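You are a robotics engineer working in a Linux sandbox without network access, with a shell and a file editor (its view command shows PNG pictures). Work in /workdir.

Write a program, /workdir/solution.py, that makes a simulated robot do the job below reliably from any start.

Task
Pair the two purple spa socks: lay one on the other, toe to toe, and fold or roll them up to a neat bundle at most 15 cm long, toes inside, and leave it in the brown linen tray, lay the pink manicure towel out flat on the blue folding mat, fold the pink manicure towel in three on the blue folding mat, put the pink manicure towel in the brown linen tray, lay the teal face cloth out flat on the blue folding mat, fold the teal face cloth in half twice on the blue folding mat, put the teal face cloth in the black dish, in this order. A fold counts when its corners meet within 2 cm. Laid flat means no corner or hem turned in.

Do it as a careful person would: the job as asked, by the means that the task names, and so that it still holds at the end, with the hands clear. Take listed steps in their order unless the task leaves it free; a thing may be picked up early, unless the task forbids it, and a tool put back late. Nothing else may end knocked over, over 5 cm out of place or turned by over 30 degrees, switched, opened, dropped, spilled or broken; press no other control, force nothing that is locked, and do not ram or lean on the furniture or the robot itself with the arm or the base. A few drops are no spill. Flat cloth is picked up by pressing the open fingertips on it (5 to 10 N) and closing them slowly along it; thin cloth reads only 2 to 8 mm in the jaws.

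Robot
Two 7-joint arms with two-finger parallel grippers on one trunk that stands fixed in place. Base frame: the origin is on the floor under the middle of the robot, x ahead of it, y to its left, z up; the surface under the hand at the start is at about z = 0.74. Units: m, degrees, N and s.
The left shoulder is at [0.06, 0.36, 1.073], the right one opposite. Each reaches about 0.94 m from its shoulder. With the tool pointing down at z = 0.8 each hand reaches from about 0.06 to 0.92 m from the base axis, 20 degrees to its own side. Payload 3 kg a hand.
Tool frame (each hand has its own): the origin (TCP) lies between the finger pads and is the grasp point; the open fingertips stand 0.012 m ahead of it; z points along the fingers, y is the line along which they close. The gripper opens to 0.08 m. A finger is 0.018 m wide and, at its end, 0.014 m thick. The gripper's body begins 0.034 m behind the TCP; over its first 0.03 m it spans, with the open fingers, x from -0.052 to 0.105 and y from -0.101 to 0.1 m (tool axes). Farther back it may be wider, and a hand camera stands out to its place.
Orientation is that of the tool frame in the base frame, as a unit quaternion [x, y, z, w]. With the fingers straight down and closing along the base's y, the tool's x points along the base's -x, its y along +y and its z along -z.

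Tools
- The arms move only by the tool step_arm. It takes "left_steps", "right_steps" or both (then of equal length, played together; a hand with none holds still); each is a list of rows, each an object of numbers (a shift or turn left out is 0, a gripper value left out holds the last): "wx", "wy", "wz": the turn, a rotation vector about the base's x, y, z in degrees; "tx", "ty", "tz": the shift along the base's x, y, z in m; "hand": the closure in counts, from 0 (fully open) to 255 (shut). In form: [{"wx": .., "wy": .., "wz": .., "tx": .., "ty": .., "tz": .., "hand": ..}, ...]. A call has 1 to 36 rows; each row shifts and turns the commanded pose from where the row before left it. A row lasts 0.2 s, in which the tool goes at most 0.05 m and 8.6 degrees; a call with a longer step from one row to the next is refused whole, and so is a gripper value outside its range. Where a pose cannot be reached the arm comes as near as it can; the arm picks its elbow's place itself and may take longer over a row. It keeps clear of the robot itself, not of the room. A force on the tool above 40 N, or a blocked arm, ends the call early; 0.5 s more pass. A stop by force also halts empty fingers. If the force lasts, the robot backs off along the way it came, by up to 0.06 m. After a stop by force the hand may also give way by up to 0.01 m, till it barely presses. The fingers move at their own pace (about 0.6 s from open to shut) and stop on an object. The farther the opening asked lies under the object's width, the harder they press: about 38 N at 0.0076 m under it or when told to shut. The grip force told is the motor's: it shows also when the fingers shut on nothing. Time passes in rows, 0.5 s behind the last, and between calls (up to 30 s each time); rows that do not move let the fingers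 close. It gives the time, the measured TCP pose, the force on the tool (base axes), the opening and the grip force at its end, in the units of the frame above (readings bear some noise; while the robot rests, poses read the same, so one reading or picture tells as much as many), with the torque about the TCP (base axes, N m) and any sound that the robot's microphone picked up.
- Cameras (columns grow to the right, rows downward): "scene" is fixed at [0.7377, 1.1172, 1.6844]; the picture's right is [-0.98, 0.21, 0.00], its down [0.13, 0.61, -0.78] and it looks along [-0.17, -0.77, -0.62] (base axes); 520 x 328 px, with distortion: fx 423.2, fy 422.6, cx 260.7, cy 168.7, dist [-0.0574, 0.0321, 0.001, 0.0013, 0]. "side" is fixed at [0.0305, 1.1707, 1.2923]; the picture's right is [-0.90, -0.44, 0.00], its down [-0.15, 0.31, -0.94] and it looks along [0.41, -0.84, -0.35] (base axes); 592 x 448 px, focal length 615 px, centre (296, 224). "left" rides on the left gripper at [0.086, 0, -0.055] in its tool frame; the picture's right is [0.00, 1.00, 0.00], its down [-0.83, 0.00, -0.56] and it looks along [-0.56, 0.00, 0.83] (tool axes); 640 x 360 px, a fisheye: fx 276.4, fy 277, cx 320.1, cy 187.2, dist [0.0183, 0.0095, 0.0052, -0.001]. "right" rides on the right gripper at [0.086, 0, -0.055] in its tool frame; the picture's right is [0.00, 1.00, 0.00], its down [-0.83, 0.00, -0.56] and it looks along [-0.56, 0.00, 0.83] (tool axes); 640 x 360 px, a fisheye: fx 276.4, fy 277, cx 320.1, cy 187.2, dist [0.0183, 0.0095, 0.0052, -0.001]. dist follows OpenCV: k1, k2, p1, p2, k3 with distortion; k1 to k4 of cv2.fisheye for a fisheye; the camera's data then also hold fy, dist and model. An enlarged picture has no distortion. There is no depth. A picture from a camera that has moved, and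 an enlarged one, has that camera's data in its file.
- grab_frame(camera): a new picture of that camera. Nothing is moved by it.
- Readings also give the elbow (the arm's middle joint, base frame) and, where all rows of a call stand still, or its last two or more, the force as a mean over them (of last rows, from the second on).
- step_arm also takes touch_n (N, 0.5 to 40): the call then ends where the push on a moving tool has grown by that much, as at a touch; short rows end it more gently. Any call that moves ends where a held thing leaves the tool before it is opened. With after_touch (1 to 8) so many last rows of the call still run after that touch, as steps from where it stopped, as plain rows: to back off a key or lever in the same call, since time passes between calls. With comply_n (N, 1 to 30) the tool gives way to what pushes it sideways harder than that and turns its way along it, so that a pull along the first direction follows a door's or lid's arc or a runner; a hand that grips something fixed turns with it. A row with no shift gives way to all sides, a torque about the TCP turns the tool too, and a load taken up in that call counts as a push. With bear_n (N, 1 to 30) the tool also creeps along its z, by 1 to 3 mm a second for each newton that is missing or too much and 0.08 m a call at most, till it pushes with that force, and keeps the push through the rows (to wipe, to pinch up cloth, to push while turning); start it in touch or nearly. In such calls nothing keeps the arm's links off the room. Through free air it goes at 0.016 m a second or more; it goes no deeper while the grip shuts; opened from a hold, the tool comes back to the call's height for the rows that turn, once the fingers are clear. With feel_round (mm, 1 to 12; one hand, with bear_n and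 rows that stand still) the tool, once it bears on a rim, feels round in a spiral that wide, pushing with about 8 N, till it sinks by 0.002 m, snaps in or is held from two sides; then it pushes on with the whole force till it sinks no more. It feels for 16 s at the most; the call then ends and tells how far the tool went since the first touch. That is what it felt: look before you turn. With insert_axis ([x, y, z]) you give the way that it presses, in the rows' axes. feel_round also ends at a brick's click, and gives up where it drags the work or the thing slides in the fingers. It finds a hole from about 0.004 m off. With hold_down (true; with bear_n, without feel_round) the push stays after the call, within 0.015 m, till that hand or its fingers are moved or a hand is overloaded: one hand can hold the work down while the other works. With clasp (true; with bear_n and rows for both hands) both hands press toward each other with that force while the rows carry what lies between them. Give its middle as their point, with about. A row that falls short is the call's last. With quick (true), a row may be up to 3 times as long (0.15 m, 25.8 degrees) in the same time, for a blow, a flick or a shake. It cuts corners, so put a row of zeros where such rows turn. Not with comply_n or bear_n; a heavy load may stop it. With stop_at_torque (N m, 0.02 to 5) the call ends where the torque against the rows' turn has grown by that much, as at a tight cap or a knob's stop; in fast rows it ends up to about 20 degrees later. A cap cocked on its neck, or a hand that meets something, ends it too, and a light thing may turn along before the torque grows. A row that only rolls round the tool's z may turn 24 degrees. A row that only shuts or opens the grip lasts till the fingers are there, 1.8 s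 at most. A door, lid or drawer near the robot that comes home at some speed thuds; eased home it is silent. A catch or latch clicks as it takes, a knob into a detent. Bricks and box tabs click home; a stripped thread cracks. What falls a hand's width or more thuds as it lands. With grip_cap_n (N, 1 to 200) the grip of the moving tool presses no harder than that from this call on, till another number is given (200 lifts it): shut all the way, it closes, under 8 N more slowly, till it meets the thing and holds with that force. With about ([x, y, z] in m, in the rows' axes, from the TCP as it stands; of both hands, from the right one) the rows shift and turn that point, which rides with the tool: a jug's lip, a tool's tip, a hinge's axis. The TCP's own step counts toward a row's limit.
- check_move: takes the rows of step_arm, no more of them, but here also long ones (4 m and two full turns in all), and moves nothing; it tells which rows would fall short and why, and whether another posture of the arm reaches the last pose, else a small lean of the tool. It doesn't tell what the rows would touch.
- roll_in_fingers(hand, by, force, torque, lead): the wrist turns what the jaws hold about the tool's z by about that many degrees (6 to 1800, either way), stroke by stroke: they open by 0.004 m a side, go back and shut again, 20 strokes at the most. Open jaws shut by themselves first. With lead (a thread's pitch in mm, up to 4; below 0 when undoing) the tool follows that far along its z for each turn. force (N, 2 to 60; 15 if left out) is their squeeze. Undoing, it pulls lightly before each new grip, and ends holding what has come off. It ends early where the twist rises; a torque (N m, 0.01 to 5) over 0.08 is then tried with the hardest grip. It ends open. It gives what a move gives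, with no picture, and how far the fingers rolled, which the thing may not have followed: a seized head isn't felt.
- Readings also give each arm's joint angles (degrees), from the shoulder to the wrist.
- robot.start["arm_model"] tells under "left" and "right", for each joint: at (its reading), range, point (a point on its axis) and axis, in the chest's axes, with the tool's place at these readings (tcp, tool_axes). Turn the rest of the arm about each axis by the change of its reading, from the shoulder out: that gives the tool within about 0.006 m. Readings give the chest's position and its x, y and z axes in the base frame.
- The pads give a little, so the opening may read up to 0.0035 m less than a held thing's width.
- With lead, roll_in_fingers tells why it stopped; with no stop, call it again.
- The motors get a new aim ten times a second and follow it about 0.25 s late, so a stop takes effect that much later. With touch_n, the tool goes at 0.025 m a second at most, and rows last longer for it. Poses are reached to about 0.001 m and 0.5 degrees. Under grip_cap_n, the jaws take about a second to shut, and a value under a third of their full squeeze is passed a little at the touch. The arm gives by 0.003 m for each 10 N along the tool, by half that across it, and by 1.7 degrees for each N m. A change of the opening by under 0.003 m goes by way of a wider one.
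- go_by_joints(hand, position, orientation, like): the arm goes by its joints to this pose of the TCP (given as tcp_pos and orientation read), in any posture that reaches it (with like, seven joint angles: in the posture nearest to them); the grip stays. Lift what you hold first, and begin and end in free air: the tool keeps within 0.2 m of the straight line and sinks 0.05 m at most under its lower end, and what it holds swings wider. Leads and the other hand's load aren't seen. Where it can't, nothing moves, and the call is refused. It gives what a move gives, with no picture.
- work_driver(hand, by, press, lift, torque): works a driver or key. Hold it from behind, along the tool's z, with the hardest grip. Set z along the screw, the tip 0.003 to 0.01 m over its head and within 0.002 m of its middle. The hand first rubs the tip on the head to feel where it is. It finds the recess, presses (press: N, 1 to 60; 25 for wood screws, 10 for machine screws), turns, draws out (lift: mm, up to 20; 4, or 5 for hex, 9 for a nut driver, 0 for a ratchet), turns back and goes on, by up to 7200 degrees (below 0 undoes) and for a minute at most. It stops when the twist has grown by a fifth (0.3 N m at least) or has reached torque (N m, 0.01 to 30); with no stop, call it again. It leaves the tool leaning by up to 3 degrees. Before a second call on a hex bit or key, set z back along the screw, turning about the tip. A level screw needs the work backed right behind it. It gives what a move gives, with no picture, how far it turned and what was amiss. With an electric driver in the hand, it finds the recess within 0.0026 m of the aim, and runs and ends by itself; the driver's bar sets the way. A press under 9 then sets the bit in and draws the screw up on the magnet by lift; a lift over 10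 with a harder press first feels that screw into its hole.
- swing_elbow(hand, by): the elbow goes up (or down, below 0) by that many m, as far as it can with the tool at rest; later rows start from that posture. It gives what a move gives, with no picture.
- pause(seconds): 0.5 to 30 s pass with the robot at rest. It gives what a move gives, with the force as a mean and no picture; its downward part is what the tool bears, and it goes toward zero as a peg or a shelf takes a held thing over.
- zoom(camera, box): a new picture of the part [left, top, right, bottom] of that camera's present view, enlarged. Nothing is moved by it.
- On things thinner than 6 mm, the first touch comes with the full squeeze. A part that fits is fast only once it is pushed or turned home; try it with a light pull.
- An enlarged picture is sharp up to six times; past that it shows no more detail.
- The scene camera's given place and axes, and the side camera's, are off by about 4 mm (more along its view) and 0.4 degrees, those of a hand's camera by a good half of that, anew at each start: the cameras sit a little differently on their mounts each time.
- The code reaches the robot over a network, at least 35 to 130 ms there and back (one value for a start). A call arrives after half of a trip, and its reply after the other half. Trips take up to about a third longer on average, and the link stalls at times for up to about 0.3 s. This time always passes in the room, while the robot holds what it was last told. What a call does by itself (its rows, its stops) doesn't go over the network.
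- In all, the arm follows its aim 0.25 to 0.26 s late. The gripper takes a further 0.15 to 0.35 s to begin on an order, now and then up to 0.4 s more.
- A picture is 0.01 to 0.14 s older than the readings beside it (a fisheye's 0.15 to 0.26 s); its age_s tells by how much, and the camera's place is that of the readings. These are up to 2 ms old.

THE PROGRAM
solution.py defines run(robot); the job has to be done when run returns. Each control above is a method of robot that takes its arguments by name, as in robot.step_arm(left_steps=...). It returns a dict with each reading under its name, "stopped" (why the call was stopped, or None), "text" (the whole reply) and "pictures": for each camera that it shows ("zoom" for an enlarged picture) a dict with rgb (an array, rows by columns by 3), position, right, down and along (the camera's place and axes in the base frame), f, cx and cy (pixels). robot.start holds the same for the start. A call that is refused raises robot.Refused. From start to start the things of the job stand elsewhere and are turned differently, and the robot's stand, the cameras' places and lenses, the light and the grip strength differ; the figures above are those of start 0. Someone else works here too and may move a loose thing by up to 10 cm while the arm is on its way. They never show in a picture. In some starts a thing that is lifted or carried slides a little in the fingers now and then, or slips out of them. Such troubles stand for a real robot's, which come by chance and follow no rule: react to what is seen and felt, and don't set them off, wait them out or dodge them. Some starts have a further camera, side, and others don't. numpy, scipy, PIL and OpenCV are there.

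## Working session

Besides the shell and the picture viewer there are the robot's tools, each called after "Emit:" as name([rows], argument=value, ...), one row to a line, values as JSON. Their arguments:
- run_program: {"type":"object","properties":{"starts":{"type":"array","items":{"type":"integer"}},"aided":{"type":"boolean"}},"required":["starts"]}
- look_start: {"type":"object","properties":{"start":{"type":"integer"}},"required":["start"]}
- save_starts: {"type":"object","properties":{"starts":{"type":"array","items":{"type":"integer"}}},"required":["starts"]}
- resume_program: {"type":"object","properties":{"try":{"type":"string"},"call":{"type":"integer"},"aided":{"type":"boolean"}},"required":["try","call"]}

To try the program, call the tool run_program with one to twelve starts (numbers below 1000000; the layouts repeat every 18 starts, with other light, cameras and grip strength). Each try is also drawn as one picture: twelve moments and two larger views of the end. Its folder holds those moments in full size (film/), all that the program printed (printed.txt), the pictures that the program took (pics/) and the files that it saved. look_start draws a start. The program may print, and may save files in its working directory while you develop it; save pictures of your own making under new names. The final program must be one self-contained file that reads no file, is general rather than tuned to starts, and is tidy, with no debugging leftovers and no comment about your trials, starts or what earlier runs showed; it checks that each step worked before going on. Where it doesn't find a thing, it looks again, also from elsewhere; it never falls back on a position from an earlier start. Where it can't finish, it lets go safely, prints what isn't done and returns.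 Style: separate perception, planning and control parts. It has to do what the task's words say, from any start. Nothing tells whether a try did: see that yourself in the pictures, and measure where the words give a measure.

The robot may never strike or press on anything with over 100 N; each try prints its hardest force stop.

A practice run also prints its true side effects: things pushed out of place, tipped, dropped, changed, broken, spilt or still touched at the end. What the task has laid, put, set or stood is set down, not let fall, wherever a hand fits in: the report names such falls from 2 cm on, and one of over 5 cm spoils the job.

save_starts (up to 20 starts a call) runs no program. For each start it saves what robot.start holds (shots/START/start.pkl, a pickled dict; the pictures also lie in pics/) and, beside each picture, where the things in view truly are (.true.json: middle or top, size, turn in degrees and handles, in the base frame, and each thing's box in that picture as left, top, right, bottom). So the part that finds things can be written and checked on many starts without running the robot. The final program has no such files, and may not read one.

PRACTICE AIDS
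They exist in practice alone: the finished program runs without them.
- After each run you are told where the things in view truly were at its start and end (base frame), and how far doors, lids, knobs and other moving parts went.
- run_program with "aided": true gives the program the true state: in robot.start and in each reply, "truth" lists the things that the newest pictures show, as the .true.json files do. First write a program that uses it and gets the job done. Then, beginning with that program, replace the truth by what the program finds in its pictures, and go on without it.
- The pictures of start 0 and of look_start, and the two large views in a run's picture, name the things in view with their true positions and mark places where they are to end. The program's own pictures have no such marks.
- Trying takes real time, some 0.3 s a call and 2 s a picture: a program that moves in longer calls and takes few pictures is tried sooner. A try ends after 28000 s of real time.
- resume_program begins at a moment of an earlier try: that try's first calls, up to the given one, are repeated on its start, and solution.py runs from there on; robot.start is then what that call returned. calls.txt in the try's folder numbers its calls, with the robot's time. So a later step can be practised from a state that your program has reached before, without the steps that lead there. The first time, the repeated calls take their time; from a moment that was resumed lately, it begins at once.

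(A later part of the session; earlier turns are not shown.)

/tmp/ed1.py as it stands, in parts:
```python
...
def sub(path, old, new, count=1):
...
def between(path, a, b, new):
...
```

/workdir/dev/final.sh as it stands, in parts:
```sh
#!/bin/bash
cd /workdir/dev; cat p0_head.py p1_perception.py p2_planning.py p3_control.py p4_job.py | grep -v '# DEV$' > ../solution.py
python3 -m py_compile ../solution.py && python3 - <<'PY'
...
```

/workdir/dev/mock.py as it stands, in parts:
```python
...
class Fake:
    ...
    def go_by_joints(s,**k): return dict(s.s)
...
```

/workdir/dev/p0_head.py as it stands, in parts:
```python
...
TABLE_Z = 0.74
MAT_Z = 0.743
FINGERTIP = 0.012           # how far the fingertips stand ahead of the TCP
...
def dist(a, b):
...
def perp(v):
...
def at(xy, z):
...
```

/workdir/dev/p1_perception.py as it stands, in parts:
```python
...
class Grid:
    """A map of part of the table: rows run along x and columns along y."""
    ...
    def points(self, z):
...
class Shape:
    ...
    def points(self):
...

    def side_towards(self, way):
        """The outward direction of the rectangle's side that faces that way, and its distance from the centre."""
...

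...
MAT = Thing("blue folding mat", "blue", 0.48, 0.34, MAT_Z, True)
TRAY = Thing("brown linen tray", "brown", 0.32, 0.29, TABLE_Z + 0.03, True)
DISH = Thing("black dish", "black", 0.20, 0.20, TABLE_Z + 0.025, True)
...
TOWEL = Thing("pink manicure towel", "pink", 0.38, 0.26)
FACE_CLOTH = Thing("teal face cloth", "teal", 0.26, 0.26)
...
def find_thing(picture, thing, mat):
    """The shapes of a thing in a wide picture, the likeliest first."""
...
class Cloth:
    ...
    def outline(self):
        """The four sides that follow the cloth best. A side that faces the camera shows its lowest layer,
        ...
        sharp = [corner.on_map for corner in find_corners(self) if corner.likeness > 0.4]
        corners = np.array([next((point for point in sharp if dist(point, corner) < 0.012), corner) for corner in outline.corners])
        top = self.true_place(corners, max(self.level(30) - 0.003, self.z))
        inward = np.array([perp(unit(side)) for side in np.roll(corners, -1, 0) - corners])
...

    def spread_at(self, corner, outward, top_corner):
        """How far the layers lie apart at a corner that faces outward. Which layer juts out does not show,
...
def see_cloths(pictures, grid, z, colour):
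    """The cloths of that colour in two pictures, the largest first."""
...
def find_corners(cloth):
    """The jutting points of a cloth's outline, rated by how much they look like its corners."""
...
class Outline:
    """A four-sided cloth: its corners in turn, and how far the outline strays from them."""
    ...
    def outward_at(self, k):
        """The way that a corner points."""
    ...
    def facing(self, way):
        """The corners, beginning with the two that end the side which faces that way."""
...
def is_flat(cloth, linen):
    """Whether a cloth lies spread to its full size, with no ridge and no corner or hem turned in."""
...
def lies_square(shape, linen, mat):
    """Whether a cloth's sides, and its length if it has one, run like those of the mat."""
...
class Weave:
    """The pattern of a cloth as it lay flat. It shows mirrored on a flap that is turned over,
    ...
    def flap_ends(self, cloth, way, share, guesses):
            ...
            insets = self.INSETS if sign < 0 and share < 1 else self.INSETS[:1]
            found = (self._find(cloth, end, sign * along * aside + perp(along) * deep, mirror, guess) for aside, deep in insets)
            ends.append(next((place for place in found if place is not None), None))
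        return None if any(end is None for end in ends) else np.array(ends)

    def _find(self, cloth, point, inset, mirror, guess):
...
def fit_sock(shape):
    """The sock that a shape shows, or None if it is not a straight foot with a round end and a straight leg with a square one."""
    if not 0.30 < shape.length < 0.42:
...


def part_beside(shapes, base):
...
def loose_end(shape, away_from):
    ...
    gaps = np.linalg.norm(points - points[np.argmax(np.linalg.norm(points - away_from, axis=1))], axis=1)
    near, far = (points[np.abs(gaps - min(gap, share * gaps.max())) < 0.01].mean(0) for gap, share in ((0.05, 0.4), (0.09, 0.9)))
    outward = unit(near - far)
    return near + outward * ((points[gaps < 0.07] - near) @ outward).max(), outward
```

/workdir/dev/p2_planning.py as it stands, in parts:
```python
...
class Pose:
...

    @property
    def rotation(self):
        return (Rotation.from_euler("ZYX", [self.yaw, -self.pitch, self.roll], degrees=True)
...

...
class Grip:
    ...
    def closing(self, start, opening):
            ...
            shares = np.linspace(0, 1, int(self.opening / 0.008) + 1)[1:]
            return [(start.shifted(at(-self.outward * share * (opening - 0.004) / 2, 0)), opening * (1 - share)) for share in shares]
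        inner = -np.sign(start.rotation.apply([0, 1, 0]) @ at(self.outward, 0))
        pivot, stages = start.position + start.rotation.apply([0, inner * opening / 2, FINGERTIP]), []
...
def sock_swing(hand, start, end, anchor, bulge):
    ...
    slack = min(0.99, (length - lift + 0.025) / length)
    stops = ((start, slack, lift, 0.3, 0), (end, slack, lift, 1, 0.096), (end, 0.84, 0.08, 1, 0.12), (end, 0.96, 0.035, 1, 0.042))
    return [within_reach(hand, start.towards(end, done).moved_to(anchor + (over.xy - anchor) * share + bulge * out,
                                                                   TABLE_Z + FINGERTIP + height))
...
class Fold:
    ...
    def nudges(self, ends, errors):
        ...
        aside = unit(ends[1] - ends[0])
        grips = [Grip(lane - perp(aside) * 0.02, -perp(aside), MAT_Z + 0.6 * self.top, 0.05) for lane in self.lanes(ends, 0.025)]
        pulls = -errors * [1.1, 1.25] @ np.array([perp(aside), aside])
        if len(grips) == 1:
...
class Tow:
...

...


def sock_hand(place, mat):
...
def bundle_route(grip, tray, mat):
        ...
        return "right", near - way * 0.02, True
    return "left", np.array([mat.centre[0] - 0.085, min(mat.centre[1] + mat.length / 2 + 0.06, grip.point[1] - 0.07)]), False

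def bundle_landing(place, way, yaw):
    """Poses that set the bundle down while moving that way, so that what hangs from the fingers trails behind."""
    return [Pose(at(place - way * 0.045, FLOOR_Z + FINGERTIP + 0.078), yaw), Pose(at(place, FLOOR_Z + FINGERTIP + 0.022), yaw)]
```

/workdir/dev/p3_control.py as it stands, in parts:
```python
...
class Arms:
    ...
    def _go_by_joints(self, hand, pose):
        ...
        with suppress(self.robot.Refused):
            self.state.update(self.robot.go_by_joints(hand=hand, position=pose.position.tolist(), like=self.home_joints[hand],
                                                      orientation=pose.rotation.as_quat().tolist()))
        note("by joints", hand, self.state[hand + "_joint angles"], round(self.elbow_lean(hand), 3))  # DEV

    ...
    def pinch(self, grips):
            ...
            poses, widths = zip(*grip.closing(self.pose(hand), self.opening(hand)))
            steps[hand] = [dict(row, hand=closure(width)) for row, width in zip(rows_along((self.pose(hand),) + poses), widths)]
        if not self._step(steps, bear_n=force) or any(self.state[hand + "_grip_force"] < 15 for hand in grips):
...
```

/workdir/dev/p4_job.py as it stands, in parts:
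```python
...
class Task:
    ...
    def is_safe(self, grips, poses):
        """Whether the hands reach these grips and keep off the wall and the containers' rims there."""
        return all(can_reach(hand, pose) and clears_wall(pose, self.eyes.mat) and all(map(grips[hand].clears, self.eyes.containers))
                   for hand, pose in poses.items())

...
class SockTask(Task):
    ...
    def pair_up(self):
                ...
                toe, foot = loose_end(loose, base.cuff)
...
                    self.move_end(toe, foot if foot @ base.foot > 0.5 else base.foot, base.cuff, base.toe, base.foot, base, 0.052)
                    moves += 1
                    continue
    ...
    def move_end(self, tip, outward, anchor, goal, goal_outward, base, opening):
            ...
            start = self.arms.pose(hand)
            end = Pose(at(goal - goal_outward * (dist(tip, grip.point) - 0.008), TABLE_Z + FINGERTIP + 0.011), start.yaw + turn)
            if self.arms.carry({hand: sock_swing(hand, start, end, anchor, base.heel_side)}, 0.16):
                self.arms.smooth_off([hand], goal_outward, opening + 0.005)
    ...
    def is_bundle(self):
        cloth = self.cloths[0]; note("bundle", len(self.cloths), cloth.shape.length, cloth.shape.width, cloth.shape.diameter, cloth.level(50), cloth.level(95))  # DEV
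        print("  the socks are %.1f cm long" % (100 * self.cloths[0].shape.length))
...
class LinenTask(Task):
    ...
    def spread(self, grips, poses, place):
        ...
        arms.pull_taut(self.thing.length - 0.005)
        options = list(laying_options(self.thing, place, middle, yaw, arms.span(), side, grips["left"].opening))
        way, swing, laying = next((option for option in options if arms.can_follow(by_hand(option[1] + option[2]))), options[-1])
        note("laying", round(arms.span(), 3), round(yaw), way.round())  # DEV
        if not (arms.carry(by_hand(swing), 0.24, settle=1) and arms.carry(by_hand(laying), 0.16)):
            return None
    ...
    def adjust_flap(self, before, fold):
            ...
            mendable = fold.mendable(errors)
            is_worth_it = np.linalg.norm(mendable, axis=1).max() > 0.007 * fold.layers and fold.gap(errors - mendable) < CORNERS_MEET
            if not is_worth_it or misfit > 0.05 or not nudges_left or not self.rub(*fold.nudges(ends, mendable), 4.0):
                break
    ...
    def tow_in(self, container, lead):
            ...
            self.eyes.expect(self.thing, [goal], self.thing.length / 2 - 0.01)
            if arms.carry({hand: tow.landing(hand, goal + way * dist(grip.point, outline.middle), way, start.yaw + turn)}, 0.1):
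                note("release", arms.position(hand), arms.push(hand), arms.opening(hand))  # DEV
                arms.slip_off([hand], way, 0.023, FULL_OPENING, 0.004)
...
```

```bash
cd /workdir/dev; cat > /tmp/e25.py <<'EOF'
exec(open('/tmp/ed1.py').read())
P0,P1,P2,P3,P4='p0_head.py','p1_perception.py','p2_planning.py','p3_control.py','p4_job.py'
between(P1,'    @property\n    def diameter','    def side_towards','')
sub(P4,' cloth.shape.diameter,','')
sub(P1,'''        corners = np.array([next((point for point in sharp if dist(point, corner) < 0.012), corner) for corner in outline.corners])''','''        corners = np.array([next((point for point in sharp if dist(point, corner) < 0.012), corner)
                            for corner in outline.corners])''')
sub(P1,'''            found = (self._find(cloth, end, sign * along * aside + perp(along) * deep, mirror, guess) for aside, deep in insets)''','''            found = (self._find(cloth, end, sign * along * aside + perp(along) * deep, mirror, guess)
                     for aside, deep in insets)''')
sub(P1,'''    """The sock that a shape shows, or None if it is not a straight foot with a round end and a straight leg with a square one."""''','''    """The sock that a shape shows: a straight foot with a round end and a straight leg with a square one, or None."""''')
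sub(P1,'''    near, far = (points[np.abs(gaps - min(gap, share * gaps.max())) < 0.01].mean(0) for gap, share in ((0.05, 0.4), (0.09, 0.9)))''','''    near, far = (points[np.abs(gaps - min(gap, share * gaps.max())) < 0.01].mean(0)
                 for gap, share in ((0.05, 0.4), (0.09, 0.9)))''')
sub(P2,'''            return [(start.shifted(at(-self.outward * share * (opening - 0.004) / 2, 0)), opening * (1 - share)) for share in shares]''','''            return [(start.shifted(at(-self.outward * share * (opening - 0.004) / 2, 0)), opening * (1 - share))
                    for share in shares]''')
sub(P2,'''    stops = ((start, slack, lift, 0.3, 0), (end, slack, lift, 1, 0.096), (end, 0.84, 0.08, 1, 0.12), (end, 0.96, 0.035, 1, 0.042))''','''    stops = ((start, slack, lift, 0.3, 0), (end, slack, lift, 1, 0.096),
             (end, 0.84, 0.08, 1, 0.12), (end, 0.96, 0.035, 1, 0.042))''')
sub(P2,'''        grips = [Grip(lane - perp(aside) * 0.02, -perp(aside), MAT_Z + 0.6 * self.top, 0.05) for lane in self.lanes(ends, 0.025)]''','''        grips = [Grip(lane - perp(aside) * 0.02, -perp(aside), MAT_Z + 0.6 * self.top, 0.05)
                 for lane in self.lanes(ends, 0.025)]''')
sub(P2,'''    return "left", np.array([mat.centre[0] - 0.085, min(mat.centre[1] + mat.length / 2 + 0.06, grip.point[1] - 0.07)]), False''','''    beside_mat = min(mat.centre[1] + mat.length / 2 + 0.06, grip.point[1] - 0.07)
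    return "left", np.array([mat.centre[0] - 0.085, beside_mat]), False''')
sub(P2,'''    return [Pose(at(place - way * 0.045, FLOOR_Z + FINGERTIP + 0.078), yaw), Pose(at(place, FLOOR_Z + FINGERTIP + 0.022), yaw)]''','''    return [Pose(at(place - way * back, FLOOR_Z + FINGERTIP + height), yaw) for back, height in ((0.045, 0.078), (0, 0.022))]''')
sub(P2,'''TOWEL_TOW = Tow(TRAY, X, bite=0.06, scoop=3.0, stack=0.0, height=0.075, last_height=0.034, length=0.14, beyond=0.008)
FACE_CLOTH_TOW = Tow(DISH, -Y, bite=0.066, scoop=8.0, stack=0.014, height=0.06, last_height=0.028, length=0.08, beyond=0.003)''','''TOWEL_TOW = Tow(TRAY, X, bite=0.06, scoop=3.0, stack=0.0,
                height=0.075, last_height=0.034, length=0.14, beyond=0.008)
FACE_CLOTH_TOW = Tow(DISH, -Y, bite=0.066, scoop=8.0, stack=0.014,
                     height=0.06, last_height=0.028, length=0.08, beyond=0.003)''')
sub(P3,'''            self.state.update(self.robot.go_by_joints(hand=hand, position=pose.position.tolist(), like=self.home_joints[hand],
                                                      orientation=pose.rotation.as_quat().tolist()))''','''            self.state.update(self.robot.go_by_joints(hand=hand, position=pose.position.tolist(),
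                                                      orientation=pose.rotation.as_quat().tolist(),
                                                      like=self.home_joints[hand]))''')
sub(P3,'''            steps[hand] = [dict(row, hand=closure(width)) for row, width in zip(rows_along((self.pose(hand),) + poses), widths)]''','''            rows = rows_along((self.pose(hand),) + poses)
            steps[hand] = [dict(row, hand=closure(width)) for row, width in zip(rows, widths)]''')
sub(P4,'''        return all(can_reach(hand, pose) and clears_wall(pose, self.eyes.mat) and all(map(grips[hand].clears, self.eyes.containers))
                   for hand, pose in poses.items())''','''        return (all(can_reach(hand, pose) and clears_wall(pose, self.eyes.mat) for hand, pose in poses.items())
                and all(grip.clears(container) for grip in grips.values() for container in self.eyes.containers))''')
sub(P4,'''                if 0 < moves < 6 and abs(dist(toe, base.cuff) - dist(base.toe, base.cuff)) < 0.06 and dist(toe, base.toe) > 0.05:
                    self.move_end(toe, foot if foot @ base.foot > 0.5 else base.foot, base.cuff, base.toe, base.foot, base, 0.052)
''','''                cuffs_meet = abs(dist(toe, base.cuff) - dist(base.toe, base.cuff)) < 0.06
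                if 0 < moves < 6 and cuffs_meet and dist(toe, base.toe) > 0.05:
                    foot = foot if foot @ base.foot > 0.5 else base.foot
                    self.move_end(toe, foot, base.cuff, base.toe, base.foot, base, 0.052)
''')
sub(P4,'''            end = Pose(at(goal - goal_outward * (dist(tip, grip.point) - 0.008), TABLE_Z + FINGERTIP + 0.011), start.yaw + turn)
''','''            place = goal - goal_outward * (dist(tip, grip.point) - 0.008)
            end = Pose(at(place, TABLE_Z + FINGERTIP + 0.011), start.yaw + turn)
''')
sub(P4,'''        options = list(laying_options(self.thing, place, middle, yaw, arms.span(), side, grips["left"].opening))
        way, swing, laying = next((option for option in options if arms.can_follow(by_hand(option[1] + option[2]))), options[-1])
''','''        options = list(laying_options(self.thing, place, middle, yaw, arms.span(), side, grips["left"].opening))
        feasible = (option for option in options if arms.can_follow(by_hand(option[1] + option[2])))
        way, swing, laying = next(feasible, options[-1])
''')
sub(P4,'''            is_worth_it = np.linalg.norm(mendable, axis=1).max() > 0.007 * fold.layers and fold.gap(errors - mendable) < CORNERS_MEET
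''','''            is_worth_it = (np.linalg.norm(mendable, axis=1).max() > 0.007 * fold.layers
                           and fold.gap(errors - mendable) < CORNERS_MEET)
''')
sub(P4,'''            if arms.carry({hand: tow.landing(hand, goal + way * dist(grip.point, outline.middle), way, start.yaw + turn)}, 0.1):
''','''            end = goal + way * dist(grip.point, outline.middle)
            if arms.carry({hand: tow.landing(hand, end, way, start.yaw + turn)}, 0.1):
''')
EOF
python3 /tmp/e25.py; ./final.sh; cat > fuzz.py <<'EOF'
import sys,glob,pickle,re,numpy as np,random,traceback,warnings,time
sys.path.insert(0,'/workdir'); from solution import *
warnings.simplefilter('error'); random.seed(int(sys.argv[1])); rng=np.random.default_rng(0); t0=time.time()
F=glob.glob('/workdir/runs/021_*/d*_purple.pkl')*2+glob.glob('/workdir/runs/01[89]_*/d*_teal.pkl')+glob.glob('/workdir/runs/019_*/d*_pink.pkl')
mat=find_thing(pickle.load(open('/workdir/runs/021_start73/d001_wide.pkl','rb')),MAT,None)[0]; W=None; n=0; seen=set()
while time.time()-t0<float(sys.argv[2]):
    f=random.choice(F); colour=f.rsplit('_',1)[1][:-4]; n+=1
    try:
        p,m,h,z=pickle.load(open(f,'rb')); C=see_cloths(p,Grid(m,np.array(h),0.001),z,colour)
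        if not C: continue
        c=C[0]; c.surface
        if colour=='purple':
            K=[fit_sock(x.shape) for x in C]
            for x in C:
                for g in sock_grips(x,x.shape,c.shape.middle,rng): g.pose_for('left',30); g.clears(mat)
                bundle_grip(x,-Y); ends_along(x,X)
            for k in K:
                if k:
                    l=part_beside([x.shape for x in C],k)
                    if l: sock_grips(C[-1],l,k.heel,rng); loose_end(l,k.cuff)
        else:
            L=TOWEL if colour=='pink' else FACE_CLOTH; o=c.outline; is_flat(c,L); lies_square(c.shape,L,mat); cs=find_corners(c)
            for _,a,b in rate_hems(c.shape,cs,L)[:3]: pair_options(*hem_grips(c,a,b))
            for g in unfurling_grips(c,cs,rng): g.pose_for('right',-100)
            for fold in TOWEL_FOLDS+FACE_CLOTH_FOLDS: fold.moves(o); fold.misfit(o,o)
            if W:
                fold=FACE_CLOTH_FOLDS[1]; now=Outline(o.facing(fold.way),0); W.flap_ends(c,fold.way,0.5,now.corners[[3,2]]); c.spread_at(now.corners[3],now.outward_at(3),now.corners[3])
            if is_flat(c,L): W=Weave(c)
    except Exception:
        t=traceback.format_exc().splitlines()[-4:]
        if t[-1] not in seen: print(f,*t,sep='\n')
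        seen.add(t[-1])
print(n,'done')
EOF
(python3 fuzz.py 1 150 & python3 fuzz.py 2 150; wait)
```

```text
undefined set()
unused {'_'}
lines 2091 long []
219 done
222 done
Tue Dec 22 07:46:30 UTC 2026Exception ignored in: <_io.FileIO name='/workdir/runs/021_start73/d001_wide.pkl' mode='rb' closefd=True>
Traceback (most recent call last):
  File "/workdir/dev/fuzz.py", line 5, in <module>
    mat=find_thing(pickle.load(open('/workdir/runs/021_start73/d001_wide.pkl','rb')),MAT,None)[0]; W=None; n=0; seen=set()
ResourceWarning: unclosed file <_io.BufferedReader name='/workdir/runs/021_start73/d001_wide.pkl'>
Exception ignored in: <_io.FileIO name='/workdir/runs/021_start73/d001_wide.pkl' mode='rb' closefd=True>
Traceback (most recent call last):
  File "/workdir/dev/fuzz.py", line 5, in <module>
    mat=find_thing(pickle.load(open('/workdir/runs/021_start73/d001_wide.pkl','rb')),MAT,None)[0]; W=None; n=0; seen=set()
ResourceWarning: unclosed file <_io.BufferedReader name='/workdir/runs/021_start73/d001_wide.pkl'>
Exception ignored in: <_io.FileIO name='/workdir/runs/021_start74/d024_purple.pkl' mode='rb' closefd=True>
Traceback (most recent call last):
  File "/workdir/dev/fuzz.py", line 9, in <module>
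    p,m,h,z=pickle.load(open(f,'rb')); C=see_cloths(p,Grid(m,np.array(h),0.001),z,colour)
ResourceWarning: unclosed file <_io.BufferedReader name='/workdir/runs/021_start74/d024_purple.pkl'>
Exception ignored in: <_io.FileIO name='/workdir/runs/021_start88/d033_purple.pkl' mode='rb' closefd=True>
Traceback (most recent call last):
  File "/workdir/dev/fuzz.py", line 9, in <module>
    p,m,h,z=pickle.load(open(f,'rb')); C=see_cloths(p,Grid(m,np.array(h),0.001),z,colour)
ResourceWarning: unclosed file <_io.BufferedReader name='/workdir/runs/021_start88/d033_purple.pkl'>
Exception ignored in: <_io.FileIO name='/workdir/runs/019_start80/d045_teal.pkl' mode='rb' closefd=True>
Traceback (most recent call last):
  File "/workdir/dev/fuzz.py", line 9, in <module>
    p,m,h,z=pickle.load(open(f,'rb')); C=see_cloths(p,Grid(m,np.array(h),0.001),z,colour)
ResourceWarning: unclosed file <_io.BufferedReader name='/workdir/runs/019_start80/d045_teal.pkl'>
Exception ignored in: <_io.FileIO name='/workdir/runs/021_start80/d017_purple.pkl' mode='rb' closefd=True>
Traceback (most recent call last):
  File "/workdir/dev/fuzz.py", line 9, in <module>
    p,m,h,z=pickle.load(open(f,'rb')); C=see_cloths(p,Grid(m,np.array(h),0.001),z,colour)
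ResourceWarning: unclosed file <_io.BufferedReader name='/workdir/runs/021_start80/d017_purple.pkl'>
Exception ignored in: <_io.FileIO name='/workdir/runs/019_start78/d057_pink.pkl' mode='rb' closefd=True>
Traceback (most recent call last):
  File "/workdir/dev/fuzz.py", line 9, in <module>
    p,m,h,z=pickle.load(open(f,'rb')); C=see_cloths(p,Grid(m,np.array(h),0.001),z,colour)
ResourceWarning: unclosed file <_io.BufferedReader name='/workdir/runs/019_start78/d057_pink.pkl'>
Exception ignored in: <_io.FileIO name='/workdir/runs/021_start77/d012_purple.pkl' mode='rb' closefd=True>
Traceback (most recent call last):
  File "/workdir/dev/fuzz.py", line 9, in <module>
    p,m,h,z=pickle.load(open(f,'rb')); C=see_cloths(p,Grid(m,np.array(h),0.001),z,colour)
ResourceWarning: unclosed file <_io.BufferedReader name='/workdir/runs/021_start77/d012_purple.pkl'>
Exception ignored in: <_io.FileIO name='/workdir/runs/019_start87/d028_pink.pkl' mode='rb' closefd=True>
Traceback (most recent call last):
  File "/workdir/dev/fuzz.py", line 9, in <module>
    p,m,h,z=pickle.load(open(f,'rb')); C=see_cloths(p,Grid(m,np.array(h),0.001),z,colour)
ResourceWarning: unclosed file <_io.BufferedReader name='/workdir/runs/019_start87/d028_pink.pkl'>
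Exception ignored in: <_io.FileIO name='/workdir/runs/018_start67/d020_teal.pkl' mode='rb' closefd=True>
Traceback (most recent call last):
  File "/workdir/dev/fuzz.py", line 9, in <module>
    p,m,h,z=pickle.load(open(f,'rb')); C=see_cloths(p,Grid(m,np.array(h),0.001),z,colour)
ResourceWarning: unclosed file <_io.BufferedReader name='/workdir/runs/018_start67/d020_teal.pkl'>
Exception ignored in: <_io.FileIO name='/workdir/runs/021_start72/d018_purple.pkl' mode='rb' closefd=True>
Traceback (most recent call last):
  File "/workdir/dev/fuzz.py", line 9, in <module>
    p,m,h,z=pickle.load(open(f,'rb')); C=see_cloths(p,Grid(m,np.array(h),0.001),z,colour)
ResourceWarning: unclosed file <_io.BufferedReader name='/workdir/runs/021_start72/d018_purple.pkl'>
Exception ignored in: <_io.FileIO name='/workdir/runs/021_start73/d024_purple.pkl' mode='rb' closefd=True>
Traceback (most recent call last):
  File "/workdir/dev/fuzz.py", line 9, in <module>
    p,m,h,z=pickle.load(open(f,'rb')); C=see_cloths(p,Grid(m,np.array(h),0.001),z,colour)
ResourceWarning: unclosed file <_io.BufferedReader name='/workdir/runs/021_start73/d024_purple.pkl'>
Exception ignored in: <_io.FileIO name='/workdir/runs/021_start81/d004_purple.pkl' mode='rb' closefd=True>
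Traceback (most recent call last):
  File "/workdir/dev/fuzz.py", line 9, in <module>
    p,m,h,z=pickle.load(open(f,'rb')); C=see_cloths(p,Grid(m,np.array(h),0.001),z,colour)
ResourceWarning: unclosed file <_io.BufferedReader name='/workdir/runs/021_start81/d004_purple.pkl'>
Exception ignored in: <_io.FileIO name='/workdir/runs/019_start75/d043_pink.pkl' mode='rb' closefd=True>
Traceback (most recent call last):
  File "/workdir/dev/fuzz.py", line 9, in <module>
    p,m,h,z=pickle.load(open(f,'rb')); C=see_cloths(p,Grid(m,np.array(h),0.001),z,colour)
ResourceWarning: unclosed file <_io.BufferedReader name='/workdir/runs/019_start75/d043_pink.pkl'>
Exception ignored in: <_io.FileIO name='/workdir/runs/021_start83/d006_purple.pkl' mode='rb' closefd=True>
Traceback (most recent call last):
  File "/workdir/dev/fuzz.py", line 9, in <module>
    p,m,h,z=pickle.load(open(f,'rb')); C=see_cloths(p,Grid(m,np.array(h),0.001),z,colour)
ResourceWarning: unclosed file <_io.BufferedReader name='/workdir/runs/021_start83/d006_purple.pkl'>
Exception ignored in: <_io.FileIO name='/workdir/runs/018_start64/d039_teal.pkl' mode='rb' closefd=True>
Traceback (most recent call last):
  File "/workdir/dev/fuzz.py", line 9, in <module>
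    p,m,h,z=pickle.load(open(f,'rb')); C=see_cloths(p,Grid(m,np.array(h),0.001),z,colour)
ResourceWarning: unclosed file <_io.BufferedReader name='/workdir/runs/018_start64/d039_teal.pkl'>
Exception ignored in: <_io.FileIO name='/workdir/runs/019_start87/d026_pink.pkl' mode='rb' closefd=True>
Traceback (most recent call last):
  File "/workdir/dev/fuzz.py", line 9, in <module>
    p,m,h,z=pickle.load(open(f,'rb')); C=see_cloths(p,Grid(m,np.array(h),0.001),z,colour)
ResourceWarning: unclosed file <_io.BufferedReader name='/workdir/runs/019_start87/d026_pink.pkl'>
Exception ignored in: <_io.FileIO name='/workdir/runs/018_start59/d019_teal.pkl' mode='rb' closefd=True>
Traceback (most recent call last):
  File "/workdir/dev/fuzz.py", line 9, in <module>
    p,m,h,z=pickle.load(open(f,'rb')); C=see_cloths(p,Grid(m,np.array(h),0.001),z,colour)
ResourceWarning: unclosed file <_io.BufferedReader name='/workdir/runs/018_start59/d019_teal.pkl'>
Exception ignored in: <_io.FileIO name='/workdir/runs/019_start72/d029_pink.pkl' mode='rb' closefd=True>
Traceback (most recent call last):
  File "/workdir/dev/fuzz.py", line 9, in <module>
    p,m,h,z=pickle.load(open(f,'rb')); C=see_cloths(p,Grid(m,np.array(h),0.001),z,colour)
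ResourceWarning: unclosed file <_io.BufferedReader name='/workdir/runs/019_start72/d029_pink.pkl'>
Exception ignored in: <_io.FileIO name='/workdir/runs/018_start59/d045_teal.pkl' mode='rb' closefd=True>
Traceback (most recent call last):
  File "/workdir/dev/fuzz.py", line 9, in <module>
    p,m,h,z=pickle.load(open(f,'rb')); C=see_cloths(p,Grid(m,np.array(h),0.001),z,colour)
ResourceWarning: unclosed file <_io.BufferedReader name='/workdir/runs/018_start59/d045_teal.pkl'>
Exception ignored in: <_io.FileIO name='/workdir/runs/018_start54/d039_teal.pkl' mode='rb' closefd=True>
Traceback (most recent call last):
  File "/workdir/dev/fuzz.py", line 9, in <module>
    p,m,h,z=pickle.load(open(f,'rb')); C=see_cloths(p,Grid(m,np.array(h),0.001),z,colour)
ResourceWarning: unclosed file <_io.BufferedReader name='/workdir/runs/018_start54/d039_teal.pkl'>
Exception ignored in: <_io.FileIO name='/workdir/runs/018_start55/d047_teal.pkl' mode='rb' closefd=True>
Traceback (most recent call last):
  File "/workdir/dev/fuzz.py", line 9, in <module>
    p,m,h,z=pickle.load(open(f,'rb')); C=see_cloths(p,Grid(m,np.array(h),0.001),z,colour)
ResourceWarning: unclosed file <_io.BufferedReader name='/workdir/runs/018_start55/d047_teal.pkl'>
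Exception ignored in: <_io.FileIO name='/workdir/runs/018_start54/d010_teal.pkl' mode='rb' closefd=True>
Traceback (most recent call last):
  File "/workdir/dev/fuzz.py", line 9, in <module>
    p,m,h,z=pickle.load(open(f,'rb')); C=see_cloths(p,Grid(m,np.array(h),0.001),z,colour)
ResourceWarning: unclosed file <_io.BufferedReader name='/workdir/runs/018_start54/d010_teal.pkl'>
Exception ignored in: <_io.FileIO name='/workdir/runs/018_start56/d023_teal.pkl' mode='rb' closefd=True>
Traceback (most recent call last):
  File "/workdir/dev/fuzz.py", line 9, in <module>
    p,m,h,z=pickle.load(open(f,'rb')); C=see_cloths(p,Grid(m,np.array(h),0.001),z,colour)
ResourceWarning: unclosed file <_io.BufferedReader name='/workdir/runs/018_start56/d023_teal.pkl'>
Exception ignored in: <_io.FileIO name='/workdir/runs/021_start81/d002_purple.pkl' mode='rb' closefd=True>
Traceback (most recent call last):
  File "/workdir/dev/fuzz.py", line 9, in <module>
    p,m,h,z=pickle.load(open(f,'rb')); C=see_cloths(p,Grid(m,np.array(h),0.001),z,colour)
ResourceWarning: unclosed file <_io.BufferedReader name='/workdir/runs/021_start81/d002_purple.pkl'>
Exception ignored in: <_io.FileIO name='/workdir/runs/019_start83/d052_pink.pkl' mode='rb' closefd=True>
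Traceback (most recent call last):
  File "/workdir/dev/fuzz.py", line 9, in <module>
    p,m,h,z=pickle.load(open(f,'rb')); C=see_cloths(p,Grid(m,np.array(h),0.001),z,colour)
ResourceWarning: unclosed file <_io.BufferedReader name='/workdir/runs/019_start83/d052_pink.pkl'>
Exception ignored in: <_io.FileIO name='/workdir/runs/018_start61/d004_teal.pkl' mode='rb' closefd=True>
Traceback (most recent call last):
  File "/workdir/dev/fuzz.py", line 9, in <module>
    p,m,h,z=pickle.load(open(f,'rb')); C=see_cloths(p,Grid(m,np.array(h),0.001),z,colour)
ResourceWarning: unclosed file <_io.BufferedReader name='/workdir/runs/018_start61/d004_teal.pkl'>
Exception ignored in: <_io.FileIO name='/workdir/runs/021_start77/d021_purple.pkl' mode='rb' closefd=True>
Traceback (most recent call last):
  File "/workdir/dev/fuzz.py", line 9, in <module>
    p,m,h,z=pickle.load(open(f,'rb')); C=see_cloths(p,Grid(m,np.array(h),0.001),z,colour)
ResourceWarning: unclosed file <_io.BufferedReader name='/workdir/runs/021_start77/d021_purple.pkl'>
Exception ignored in: <_io.FileIO name='/workdir/runs/021_start77/d025_purple.pkl' mode='rb' closefd=True>
Traceback (most recent call last):
  File "/workdir/dev/fuzz.py", line 9, in <module>
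    p,m,h,z=pickle.load(open(f,'rb')); C=see_cloths(p,Grid(m,np.array(h),0.001),z,colour)
ResourceWarning: unclosed file <_io.BufferedReader name='/workdir/runs/021_start77/d025_purple.pkl'>
Exception ignored in: <_io.FileIO name='/workdir/runs/021_start80/d021_purple.pkl' mode='rb' closefd=True>
Traceback (most recent call last):
  File "/workdir/dev/fuzz.py", line 9, in <module>
    p,m,h,z=pickle.load(open(f,'rb')); C=see_cloths(p,Grid(m,np.array(h),0.001),z,colour)
ResourceWarning: unclosed file <_io.BufferedReader name='/workdir/runs/021_start80/d021_purple.pkl'>
Exception ignored in: <_io.FileIO name='/workdir/runs/018_start61/d049_teal.pkl' mode='rb' closefd=True>
Traceback (most recent call last):
  File "/workdir/dev/fuzz.py", line 9, in <module>
    p,m,h,z=pickle.load(open(f,'rb')); C=see_cloths(p,Grid(m,np.array(h),0.001),z,colour)
ResourceWarning: unclosed file <_io.BufferedReader name='/workdir/runs/018_start61/d049_teal.pkl'>
Exception ignored in: <_io.FileIO name='/workdir/runs/018_start64/d027_teal.pkl' mode='rb' closefd=True>
Traceback (most recent call last):
  File "/workdir/dev/fuzz.py", line 9, in <module>
    p,m,h,z=pickle.load(open(f,'rb')); C=see_cloths(p,Grid(m,np.array(h),0.001),z,colour)
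ResourceWarning: unclosed file <_io.BufferedReader name='/workdir/runs/018_start64/d027_teal.pkl'>
Exception ignored in: <_io.FileIO name='/workdir/runs/021_start73/d003_purple.pkl' mode='rb' closefd=True>
Traceback (most recent call last):
  File "/workdir/dev/fuzz.py", line 9, in <module>
    p,m,h,z=pickle.load(open(f,'rb')); C=see_cloths(p,Grid(m,np.array(h),0.001),z,colour)
ResourceWarning: unclosed file <_io.BufferedReader name='/workdir/runs/021_start73/d003_purple.pkl'>
Exception ignored in: <_io.FileIO name='/workdir/runs/021_start85/d023_purple.pkl' mode='rb' closefd=True>
Traceback (most recent call last):
  File "/workdir/dev/fuzz.py", line 9, in <module>
    p,m,h,z=pickle.load(open(f,'rb')); C=see_cloths(p,Grid(m,np.array(h),0.001),z,colour)
ResourceWarning: unclosed file <_io.BufferedReader name='/workdir/runs/021_start85/d023_purple.pkl'>
Exception ignored in: <_io.FileIO name='/workdir/runs/019_start72/d069_teal.pkl' mode='rb' closefd=True>
Traceback (most recent call last):
  File "/workdir/dev/fuzz.py", line 9, in <module>
    p,m,h,z=pickle.load(open(f,'rb')); C=see_cloths(p,Grid(m,np.array(h),0.001),z,colour)
ResourceWarning: unclosed file <_io.BufferedReader name='/workdir/runs/019_start72/d069_teal.pkl'>
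Exception ignored in: <_io.FileIO name='/workdir/runs/018_start56/d053_teal.pkl' mode='rb' closefd=True>
Traceback (most recent call last):
  File "/workdir/dev/fuzz.py", line 9, in <module>
    p,m,h,z=pickle.load(open(f,'rb')); C=see_cloths(p,Grid(m,np.array(h),0.001),z,colour)
ResourceWarning: unclosed file <_io.BufferedReader name='/workdir/runs/018_start56/d053_teal.pkl'>
Exception ignored in: <_io.FileIO name='/workdir/runs/018_start70/d005_teal.pkl' mode='rb' closefd=True>
Traceback (most recent call last):
  File "/workdir/dev/fuzz.py", line 9, in <module>
    p,m,h,z=pickle.load(open(f,'rb')); C=see_cloths(p,Grid(m,np.array(h),0.001),z,colour)
ResourceWarning: unclosed file <_io.BufferedReader name='/workdir/runs/018_start70/d005_teal.pkl'>
Exception ignored in: <_io.FileIO name='/workdir/runs/019_start86/d040_teal.pkl' mode='rb' closefd=True>
Traceback (most recent call last):
  File "/workdir/dev/fuzz.py", line 9, in <module>
    p,m,h,z=pickle.load(open(f,'rb')); C=see_cloths(p,Grid(m,np.array(h),0.001),z,colour)
ResourceWarning: unclosed file <_io.BufferedReader name='/workdir/runs/019_start86/d040_teal.pkl'>
Exception ignored in: <_io.FileIO name='/workdir/runs/021_start85/d018_purple.pkl' mode='rb' closefd=True>
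Traceback (most recent call last):
  File "/workdir/dev/fuzz.py", line 9, in <module>
    p,m,h,z=pickle.load(open(f,'rb')); C=see_cloths(p,Grid(m,np.array(h),0.001),z,colour)
ResourceWarning: unclosed file <_io.BufferedReader name='/workdir/runs/021_start85/d018_purple.pkl'>
< truncated lines 196-2020 >
...r name='/workdir/runs/019_start75/d058_pink.pkl'>
Exception ignored in: <_io.FileIO name='/workdir/runs/021_start74/d034_purple.pkl' mode='rb' closefd=True>
Traceback (most recent call last):
  File "/workdir/dev/fuzz.py", line 9, in <module>
    p,m,h,z=pickle.load(open(f,'rb')); C=see_cloths(p,Grid(m,np.array(h),0.001),z,colour)
ResourceWarning: unclosed file <_io.BufferedReader name='/workdir/runs/021_start74/d034_purple.pkl'>
Exception ignored in: <_io.FileIO name='/workdir/runs/021_start73/d033_purple.pkl' mode='rb' closefd=True>
Traceback (most recent call last):
  File "/workdir/dev/fuzz.py", line 9, in <module>
    p,m,h,z=pickle.load(open(f,'rb')); C=see_cloths(p,Grid(m,np.array(h),0.001),z,colour)
ResourceWarning: unclosed file <_io.BufferedReader name='/workdir/runs/021_start73/d033_purple.pkl'>
Exception ignored in: <_io.FileIO name='/workdir/runs/019_start86/d033_pink.pkl' mode='rb' closefd=True>
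Traceback (most recent call last):
  File "/workdir/dev/fuzz.py", line 9, in <module>
    p,m,h,z=pickle.load(open(f,'rb')); C=see_cloths(p,Grid(m,np.array(h),0.001),z,colour)
ResourceWarning: unclosed file <_io.BufferedReader name='/workdir/runs/019_start86/d033_pink.pkl'>
Exception ignored in: <_io.FileIO name='/workdir/runs/019_start86/d025_pink.pkl' mode='rb' closefd=True>
Traceback (most recent call last):
  File "/workdir/dev/fuzz.py", line 9, in <module>
    p,m,h,z=pickle.load(open(f,'rb')); C=see_cloths(p,Grid(m,np.array(h),0.001),z,colour)
ResourceWarning: unclosed file <_io.BufferedReader name='/workdir/runs/019_start86/d025_pink.pkl'>
Exception ignored in: <_io.FileIO name='/workdir/runs/018_start58/d005_teal.pkl' mode='rb' closefd=True>
Traceback (most recent call last):
  File "/workdir/dev/fuzz.py", line 9, in <module>
    p,m,h,z=pickle.load(open(f,'rb')); C=see_cloths(p,Grid(m,np.array(h),0.001),z,colour)
ResourceWarning: unclosed file <_io.BufferedReader name='/workdir/runs/018_start58/d005_teal.pkl'>
Exception ignored in: <_io.FileIO name='/workdir/runs/018_start63/d023_teal.pkl' mode='rb' closefd=True>
Traceback (most recent call last):
  File "/workdir/dev/fuzz.py", line 9, in <module>
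    p,m,h,z=pickle.load(open(f,'rb')); C=see_cloths(p,Grid(m,np.array(h),0.001),z,colour)
ResourceWarning: unclosed file <_io.BufferedReader name='/workdir/runs/018_start63/d023_teal.pkl'>
Exception ignored in: <_io.FileIO name='/workdir/runs/019_start86/d025_pink.pkl' mode='rb' closefd=True>
Traceback (most recent call last):
  File "/workdir/dev/fuzz.py", line 9, in <module>
    p,m,h,z=pickle.load(open(f,'rb')); C=see_cloths(p,Grid(m,np.array(h),0.001),z,colour)
ResourceWarning: unclosed file <_io.BufferedReader name='/workdir/runs/019_start86/d025_pink.pkl'>
Exception ignored in: <_io.FileIO name='/workdir/runs/021_start81/d017_purple.pkl' mode='rb' closefd=True>
Traceback (most recent call last):
  File "/workdir/dev/fuzz.py", line 9, in <module>
    p,m,h,z=pickle.load(open(f,'rb')); C=see_cloths(p,Grid(m,np.array(h),0.001),z,colour)
ResourceWarning: unclosed file <_io.BufferedReader name='/workdir/runs/021_start81/d017_purple.pkl'>
Exception ignored in: <_io.FileIO name='/workdir/runs/019_start85/d073_teal.pkl' mode='rb' closefd=True>
Traceback (most recent call last):
  File "/workdir/dev/fuzz.py", line 9, in <module>
    p,m,h,z=pickle.load(open(f,'rb')); C=see_cloths(p,Grid(m,np.array(h),0.001),z,colour)
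ResourceWarning: unclosed file <_io.BufferedReader name='/workdir/runs/019_start85/d073_teal.pkl'>
Exception ignored in: <_io.FileIO name='/workdir/runs/018_start58/d036_teal.pkl' mode='rb' closefd=True>
Traceback (most recent call last):
  File "/workdir/dev/fuzz.py", line 9, in <module>
    p,m,h,z=pickle.load(open(f,'rb')); C=see_cloths(p,Grid(m,np.array(h),0.001),z,colour)
ResourceWarning: unclosed file <_io.BufferedReader name='/workdir/runs/018_start58/d036_teal.pkl'>
Exception ignored in: <_io.FileIO name='/workdir/runs/019_start89/d056_teal.pkl' mode='rb' closefd=True>
Traceback (most recent call last):
  File "/workdir/dev/fuzz.py", line 9, in <module>
    p,m,h,z=pickle.load(open(f,'rb')); C=see_cloths(p,Grid(m,np.array(h),0.001),z,colour)
ResourceWarning: unclosed file <_io.BufferedReader name='/workdir/runs/019_start89/d056_teal.pkl'>
Exception ignored in: <_io.FileIO name='/workdir/runs/021_start83/d029_purple.pkl' mode='rb' closefd=True>
Traceback (most recent call last):
  File "/workdir/dev/fuzz.py", line 9, in <module>
    p,m,h,z=pickle.load(open(f,'rb')); C=see_cloths(p,Grid(m,np.array(h),0.001),z,colour)
ResourceWarning: unclosed file <_io.BufferedReader name='/workdir/runs/021_start83/d029_purple.pkl'>
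Exception ignored in: <_io.FileIO name='/workdir/runs/019_start78/d062_pink.pkl' mode='rb' closefd=True>
Traceback (most recent call last):
  File "/workdir/dev/fuzz.py", line 9, in <module>
    p,m,h,z=pickle.load(open(f,'rb')); C=see_cloths(p,Grid(m,np.array(h),0.001),z,colour)
ResourceWarning: unclosed file <_io.BufferedReader name='/workdir/runs/019_start78/d062_pink.pkl'>
Exception ignored in: <_io.FileIO name='/workdir/runs/019_start73/d013_pink.pkl' mode='rb' closefd=True>
Traceback (most recent call last):
  File "/workdir/dev/fuzz.py", line 9, in <module>
    p,m,h,z=pickle.load(open(f,'rb')); C=see_cloths(p,Grid(m,np.array(h),0.001),z,colour)
ResourceWarning: unclosed file <_io.BufferedReader name='/workdir/runs/019_start73/d013_pink.pkl'>
Exception ignored in: <_io.FileIO name='/workdir/runs/019_start89/d050_teal.pkl' mode='rb' closefd=True>
Traceback (most recent call last):
  File "/workdir/dev/fuzz.py", line 9, in <module>
    p,m,h,z=pickle.load(open(f,'rb')); C=see_cloths(p,Grid(m,np.array(h),0.001),z,colour)
ResourceWarning: unclosed file <_io.BufferedReader name='/workdir/runs/019_start89/d050_teal.pkl'>
Exception ignored in: <_io.FileIO name='/workdir/runs/021_start85/d029_purple.pkl' mode='rb' closefd=True>
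Traceback (most recent call last):
  File "/workdir/dev/fuzz.py", line 9, in <module>
    p,m,h,z=pickle.load(open(f,'rb')); C=see_cloths(p,Grid(m,np.array(h),0.001),z,colour)
ResourceWarning: unclosed file <_io.BufferedReader name='/workdir/runs/021_start85/d029_purple.pkl'>
Exception ignored in: <_io.FileIO name='/workdir/runs/018_start64/d042_teal.pkl' mode='rb' closefd=True>
Traceback (most recent call last):
  File "/workdir/dev/fuzz.py", line 9, in <module>
    p,m,h,z=pickle.load(open(f,'rb')); C=see_cloths(p,Grid(m,np.array(h),0.001),z,colour)
ResourceWarning: unclosed file <_io.BufferedReader name='/workdir/runs/018_start64/d042_teal.pkl'>
Exception ignored in: <_io.FileIO name='/workdir/runs/021_start72/d003_purple.pkl' mode='rb' closefd=True>
Traceback (most recent call last):
  File "/workdir/dev/fuzz.py", line 9, in <module>
    p,m,h,z=pickle.load(open(f,'rb')); C=see_cloths(p,Grid(m,np.array(h),0.001),z,colour)
ResourceWarning: unclosed file <_io.BufferedReader name='/workdir/runs/021_start72/d003_purple.pkl'>
Exception ignored in: <_io.FileIO name='/workdir/runs/021_start80/d013_purple.pkl' mode='rb' closefd=True>
Traceback (most recent call last):
  File "/workdir/dev/fuzz.py", line 9, in <module>
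    p,m,h,z=pickle.load(open(f,'rb')); C=see_cloths(p,Grid(m,np.array(h),0.001),z,colour)
ResourceWarning: unclosed file <_io.BufferedReader name='/workdir/runs/021_start80/d013_purple.pkl'>
Exception ignored in: <_io.FileIO name='/workdir/runs/021_start80/d023_purple.pkl' mode='rb' closefd=True>
Traceback (most recent call last):
  File "/workdir/dev/fuzz.py", line 9, in <module>
    p,m,h,z=pickle.load(open(f,'rb')); C=see_cloths(p,Grid(m,np.array(h),0.001),z,colour)
ResourceWarning: unclosed file <_io.BufferedReader name='/workdir/runs/021_start80/d023_purple.pkl'>
Exception ignored in: <_io.FileIO name='/workdir/runs/018_start69/d016_teal.pkl' mode='rb' closefd=True>
Traceback (most recent call last):
  File "/workdir/dev/fuzz.py", line 9, in <module>
    p,m,h,z=pickle.load(open(f,'rb')); C=see_cloths(p,Grid(m,np.array(h),0.001),z,colour)
ResourceWarning: unclosed file <_io.BufferedReader name='/workdir/runs/018_start69/d016_teal.pkl'>
Exception ignored in: <_io.FileIO name='/workdir/runs/018_start54/d041_teal.pkl' mode='rb' closefd=True>
Traceback (most recent call last):
  File "/workdir/dev/fuzz.py", line 9, in <module>
    p,m,h,z=pickle.load(open(f,'rb')); C=see_cloths(p,Grid(m,np.array(h),0.001),z,colour)
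ResourceWarning: unclosed file <_io.BufferedReader name='/workdir/runs/018_start54/d041_teal.pkl'>
Exception ignored in: <_io.FileIO name='/workdir/runs/018_start63/d041_teal.pkl' mode='rb' closefd=True>
Traceback (most recent call last):
  File "/workdir/dev/fuzz.py", line 9, in <module>
    p,m,h,z=pickle.load(open(f,'rb')); C=see_cloths(p,Grid(m,np.array(h),0.001),z,colour)
ResourceWarning: unclosed file <_io.BufferedReader name='/workdir/runs/018_start63/d041_teal.pkl'>
Exception ignored in: <_io.FileIO name='/workdir/runs/018_start70/d021_teal.pkl' mode='rb' closefd=True>
Traceback (most recent call last):
  File "/workdir/dev/fuzz.py", line 9, in <module>
    p,m,h,z=pickle.load(open(f,'rb')); C=see_cloths(p,Grid(m,np.array(h),0.001),z,colour)
ResourceWarning: unclosed file <_io.BufferedReader name='/workdir/runs/018_start70/d021_teal.pkl'>
Exception ignored in: <_io.FileIO name='/workdir/runs/021_start86/d011_purple.pkl' mode='rb' closefd=True>
Traceback (most recent call last):
  File "/workdir/dev/fuzz.py", line 9, in <module>
    p,m,h,z=pickle.load(open(f,'rb')); C=see_cloths(p,Grid(m,np.array(h),0.001),z,colour)
ResourceWarning: unclosed file <_io.BufferedReader name='/workdir/runs/021_start86/d011_purple.pkl'>
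Exception ignored in: <_io.FileIO name='/workdir/runs/021_start73/d026_purple.pkl' mode='rb' closefd=True>
Traceback (most recent call last):
  File "/workdir/dev/fuzz.py", line 9, in <module>
    p,m,h,z=pickle.load(open(f,'rb')); C=see_cloths(p,Grid(m,np.array(h),0.001),z,colour)
ResourceWarning: unclosed file <_io.BufferedReader name='/workdir/runs/021_start73/d026_purple.pkl'>
Exception ignored in: <_io.FileIO name='/workdir/runs/018_start55/d046_teal.pkl' mode='rb' closefd=True>
Traceback (most recent call last):
  File "/workdir/dev/fuzz.py", line 9, in <module>
    p,m,h,z=pickle.load(open(f,'rb')); C=see_cloths(p,Grid(m,np.array(h),0.001),z,colour)
ResourceWarning: unclosed file <_io.BufferedReader name='/workdir/runs/018_start55/d046_teal.pkl'>
Exception ignored in: <_io.FileIO name='/workdir/runs/021_start85/d024_purple.pkl' mode='rb' closefd=True>
Traceback (most recent call last):
  File "/workdir/dev/fuzz.py", line 9, in <module>
    p,m,h,z=pickle.load(open(f,'rb')); C=see_cloths(p,Grid(m,np.array(h),0.001),z,colour)
ResourceWarning: unclosed file <_io.BufferedReader name='/workdir/runs/021_start85/d024_purple.pkl'>
Exception ignored in: <_io.FileIO name='/workdir/runs/021_start81/d004_purple.pkl' mode='rb' closefd=True>
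Traceback (most recent call last):
  File "/workdir/dev/fuzz.py", line 9, in <module>
    p,m,h,z=pickle.load(open(f,'rb')); C=see_cloths(p,Grid(m,np.array(h),0.001),z,colour)
ResourceWarning: unclosed file <_io.BufferedReader name='/workdir/runs/021_start81/d004_purple.pkl'>
Exception ignored in: <_io.FileIO name='/workdir/runs/019_start87/d088_teal.pkl' mode='rb' closefd=True>
Traceback (most recent call last):
  File "/workdir/dev/fuzz.py", line 9, in <module>
    p,m,h,z=pickle.load(open(f,'rb')); C=see_cloths(p,Grid(m,np.array(h),0.001),z,colour)
ResourceWarning: unclosed file <_io.BufferedReader name='/workdir/runs/019_start87/d088_teal.pkl'>
Exception ignored in: <_io.FileIO name='/workdir/runs/021_start87/d026_purple.pkl' mode='rb' closefd=True>
Traceback (most recent call last):
  File "/workdir/dev/fuzz.py", line 9, in <module>
    p,m,h,z=pickle.load(open(f,'rb')); C=see_cloths(p,Grid(m,np.array(h),0.001),z,colour)
ResourceWarning: unclosed file <_io.BufferedReader name='/workdir/runs/021_start87/d026_purple.pkl'>
Exception ignored in: <_io.FileIO name='/workdir/runs/021_start73/d031_purple.pkl' mode='rb' closefd=True>
Traceback (most recent call last):
  File "/workdir/dev/fuzz.py", line 9, in <module>
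    p,m,h,z=pickle.load(open(f,'rb')); C=see_cloths(p,Grid(m,np.array(h),0.001),z,colour)
ResourceWarning: unclosed file <_io.BufferedReader name='/workdir/runs/021_start73/d031_purple.pkl'>
Exception ignored in: <_io.FileIO name='/workdir/runs/021_start78/d038_purple.pkl' mode='rb' closefd=True>
Traceback (most recent call last):
  File "/workdir/dev/fuzz.py", line 9, in <module>
    p,m,h,z=pickle.load(open(f,'rb')); C=see_cloths(p,Grid(m,np.array(h),0.001),z,colour)
ResourceWarning: unclosed file <_io.BufferedReader name='/workdir/runs/021_start78/d038_purple.pkl'>
Exception ignored in: <_io.FileIO name='/workdir/runs/018_start54/d040_teal.pkl' mode='rb' closefd=True>
Traceback (most recent call last):
  File "/workdir/dev/fuzz.py", line 9, in <module>
    p,m,h,z=pickle.load(open(f,'rb')); C=see_cloths(p,Grid(m,np.array(h),0.001),z,colour)
ResourceWarning: unclosed file <_io.BufferedReader name='/workdir/runs/018_start54/d040_teal.pkl'>
Exception ignored in: <_io.FileIO name='/workdir/runs/018_start59/d037_teal.pkl' mode='rb' closefd=True>
Traceback (most recent call last):
  File "/workdir/dev/fuzz.py", line 9, in <module>
    p,m,h,z=pickle.load(open(f,'rb')); C=see_cloths(p,Grid(m,np.array(h),0.001),z,colour)
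ResourceWarning: unclosed file <_io.BufferedReader name='/workdir/runs/018_start59/d037_teal.pkl'>
Exception ignored in: <_io.FileIO name='/workdir/runs/018_start58/d029_teal.pkl' mode='rb' closefd=True>
Traceback (most recent call last):
  File "/workdir/dev/fuzz.py", line 9, in <module>
    p,m,h,z=pickle.load(open(f,'rb')); C=see_cloths(p,Grid(m,np.array(h),0.001),z,colour)
ResourceWarning: unclosed file <_io.BufferedReader name='/workdir/runs/018_start58/d029_teal.pkl'>
Exception ignored in: <_io.FileIO name='/workdir/runs/019_start81/d045_teal.pkl' mode='rb' closefd=True>
Traceback (most recent call last):
  File "/workdir/dev/fuzz.py", line 9, in <module>
    p,m,h,z=pickle.load(open(f,'rb')); C=see_cloths(p,Grid(m,np.array(h),0.001),z,colour)
ResourceWarning: unclosed file <_io.BufferedReader name='/workdir/runs/019_start81/d045_teal.pkl'>
Exception ignored in: <_io.FileIO name='/workdir/runs/019_start80/d016_pink.pkl' mode='rb' closefd=True>
Traceback (most recent call last):
  File "/workdir/dev/fuzz.py", line 9, in <module>
    p,m,h,z=pickle.load(open(f,'rb')); C=see_cloths(p,Grid(m,np.array(h),0.001),z,colour)
ResourceWarning: unclosed file <_io.BufferedReader name='/workdir/runs/019_start80/d016_pink.pkl'>
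Exception ignored in: <_io.FileIO name='/workdir/runs/019_start75/d070_pink.pkl' mode='rb' closefd=True>
Traceback (most recent call last):
  File "/workdir/dev/fuzz.py", line 9, in <module>
    p,m,h,z=pickle.load(open(f,'rb')); C=see_cloths(p,Grid(m,np.array(h),0.001),z,colour)
ResourceWarning: unclosed file <_io.BufferedReader name='/workdir/runs/019_start75/d070_pink.pkl'>
```

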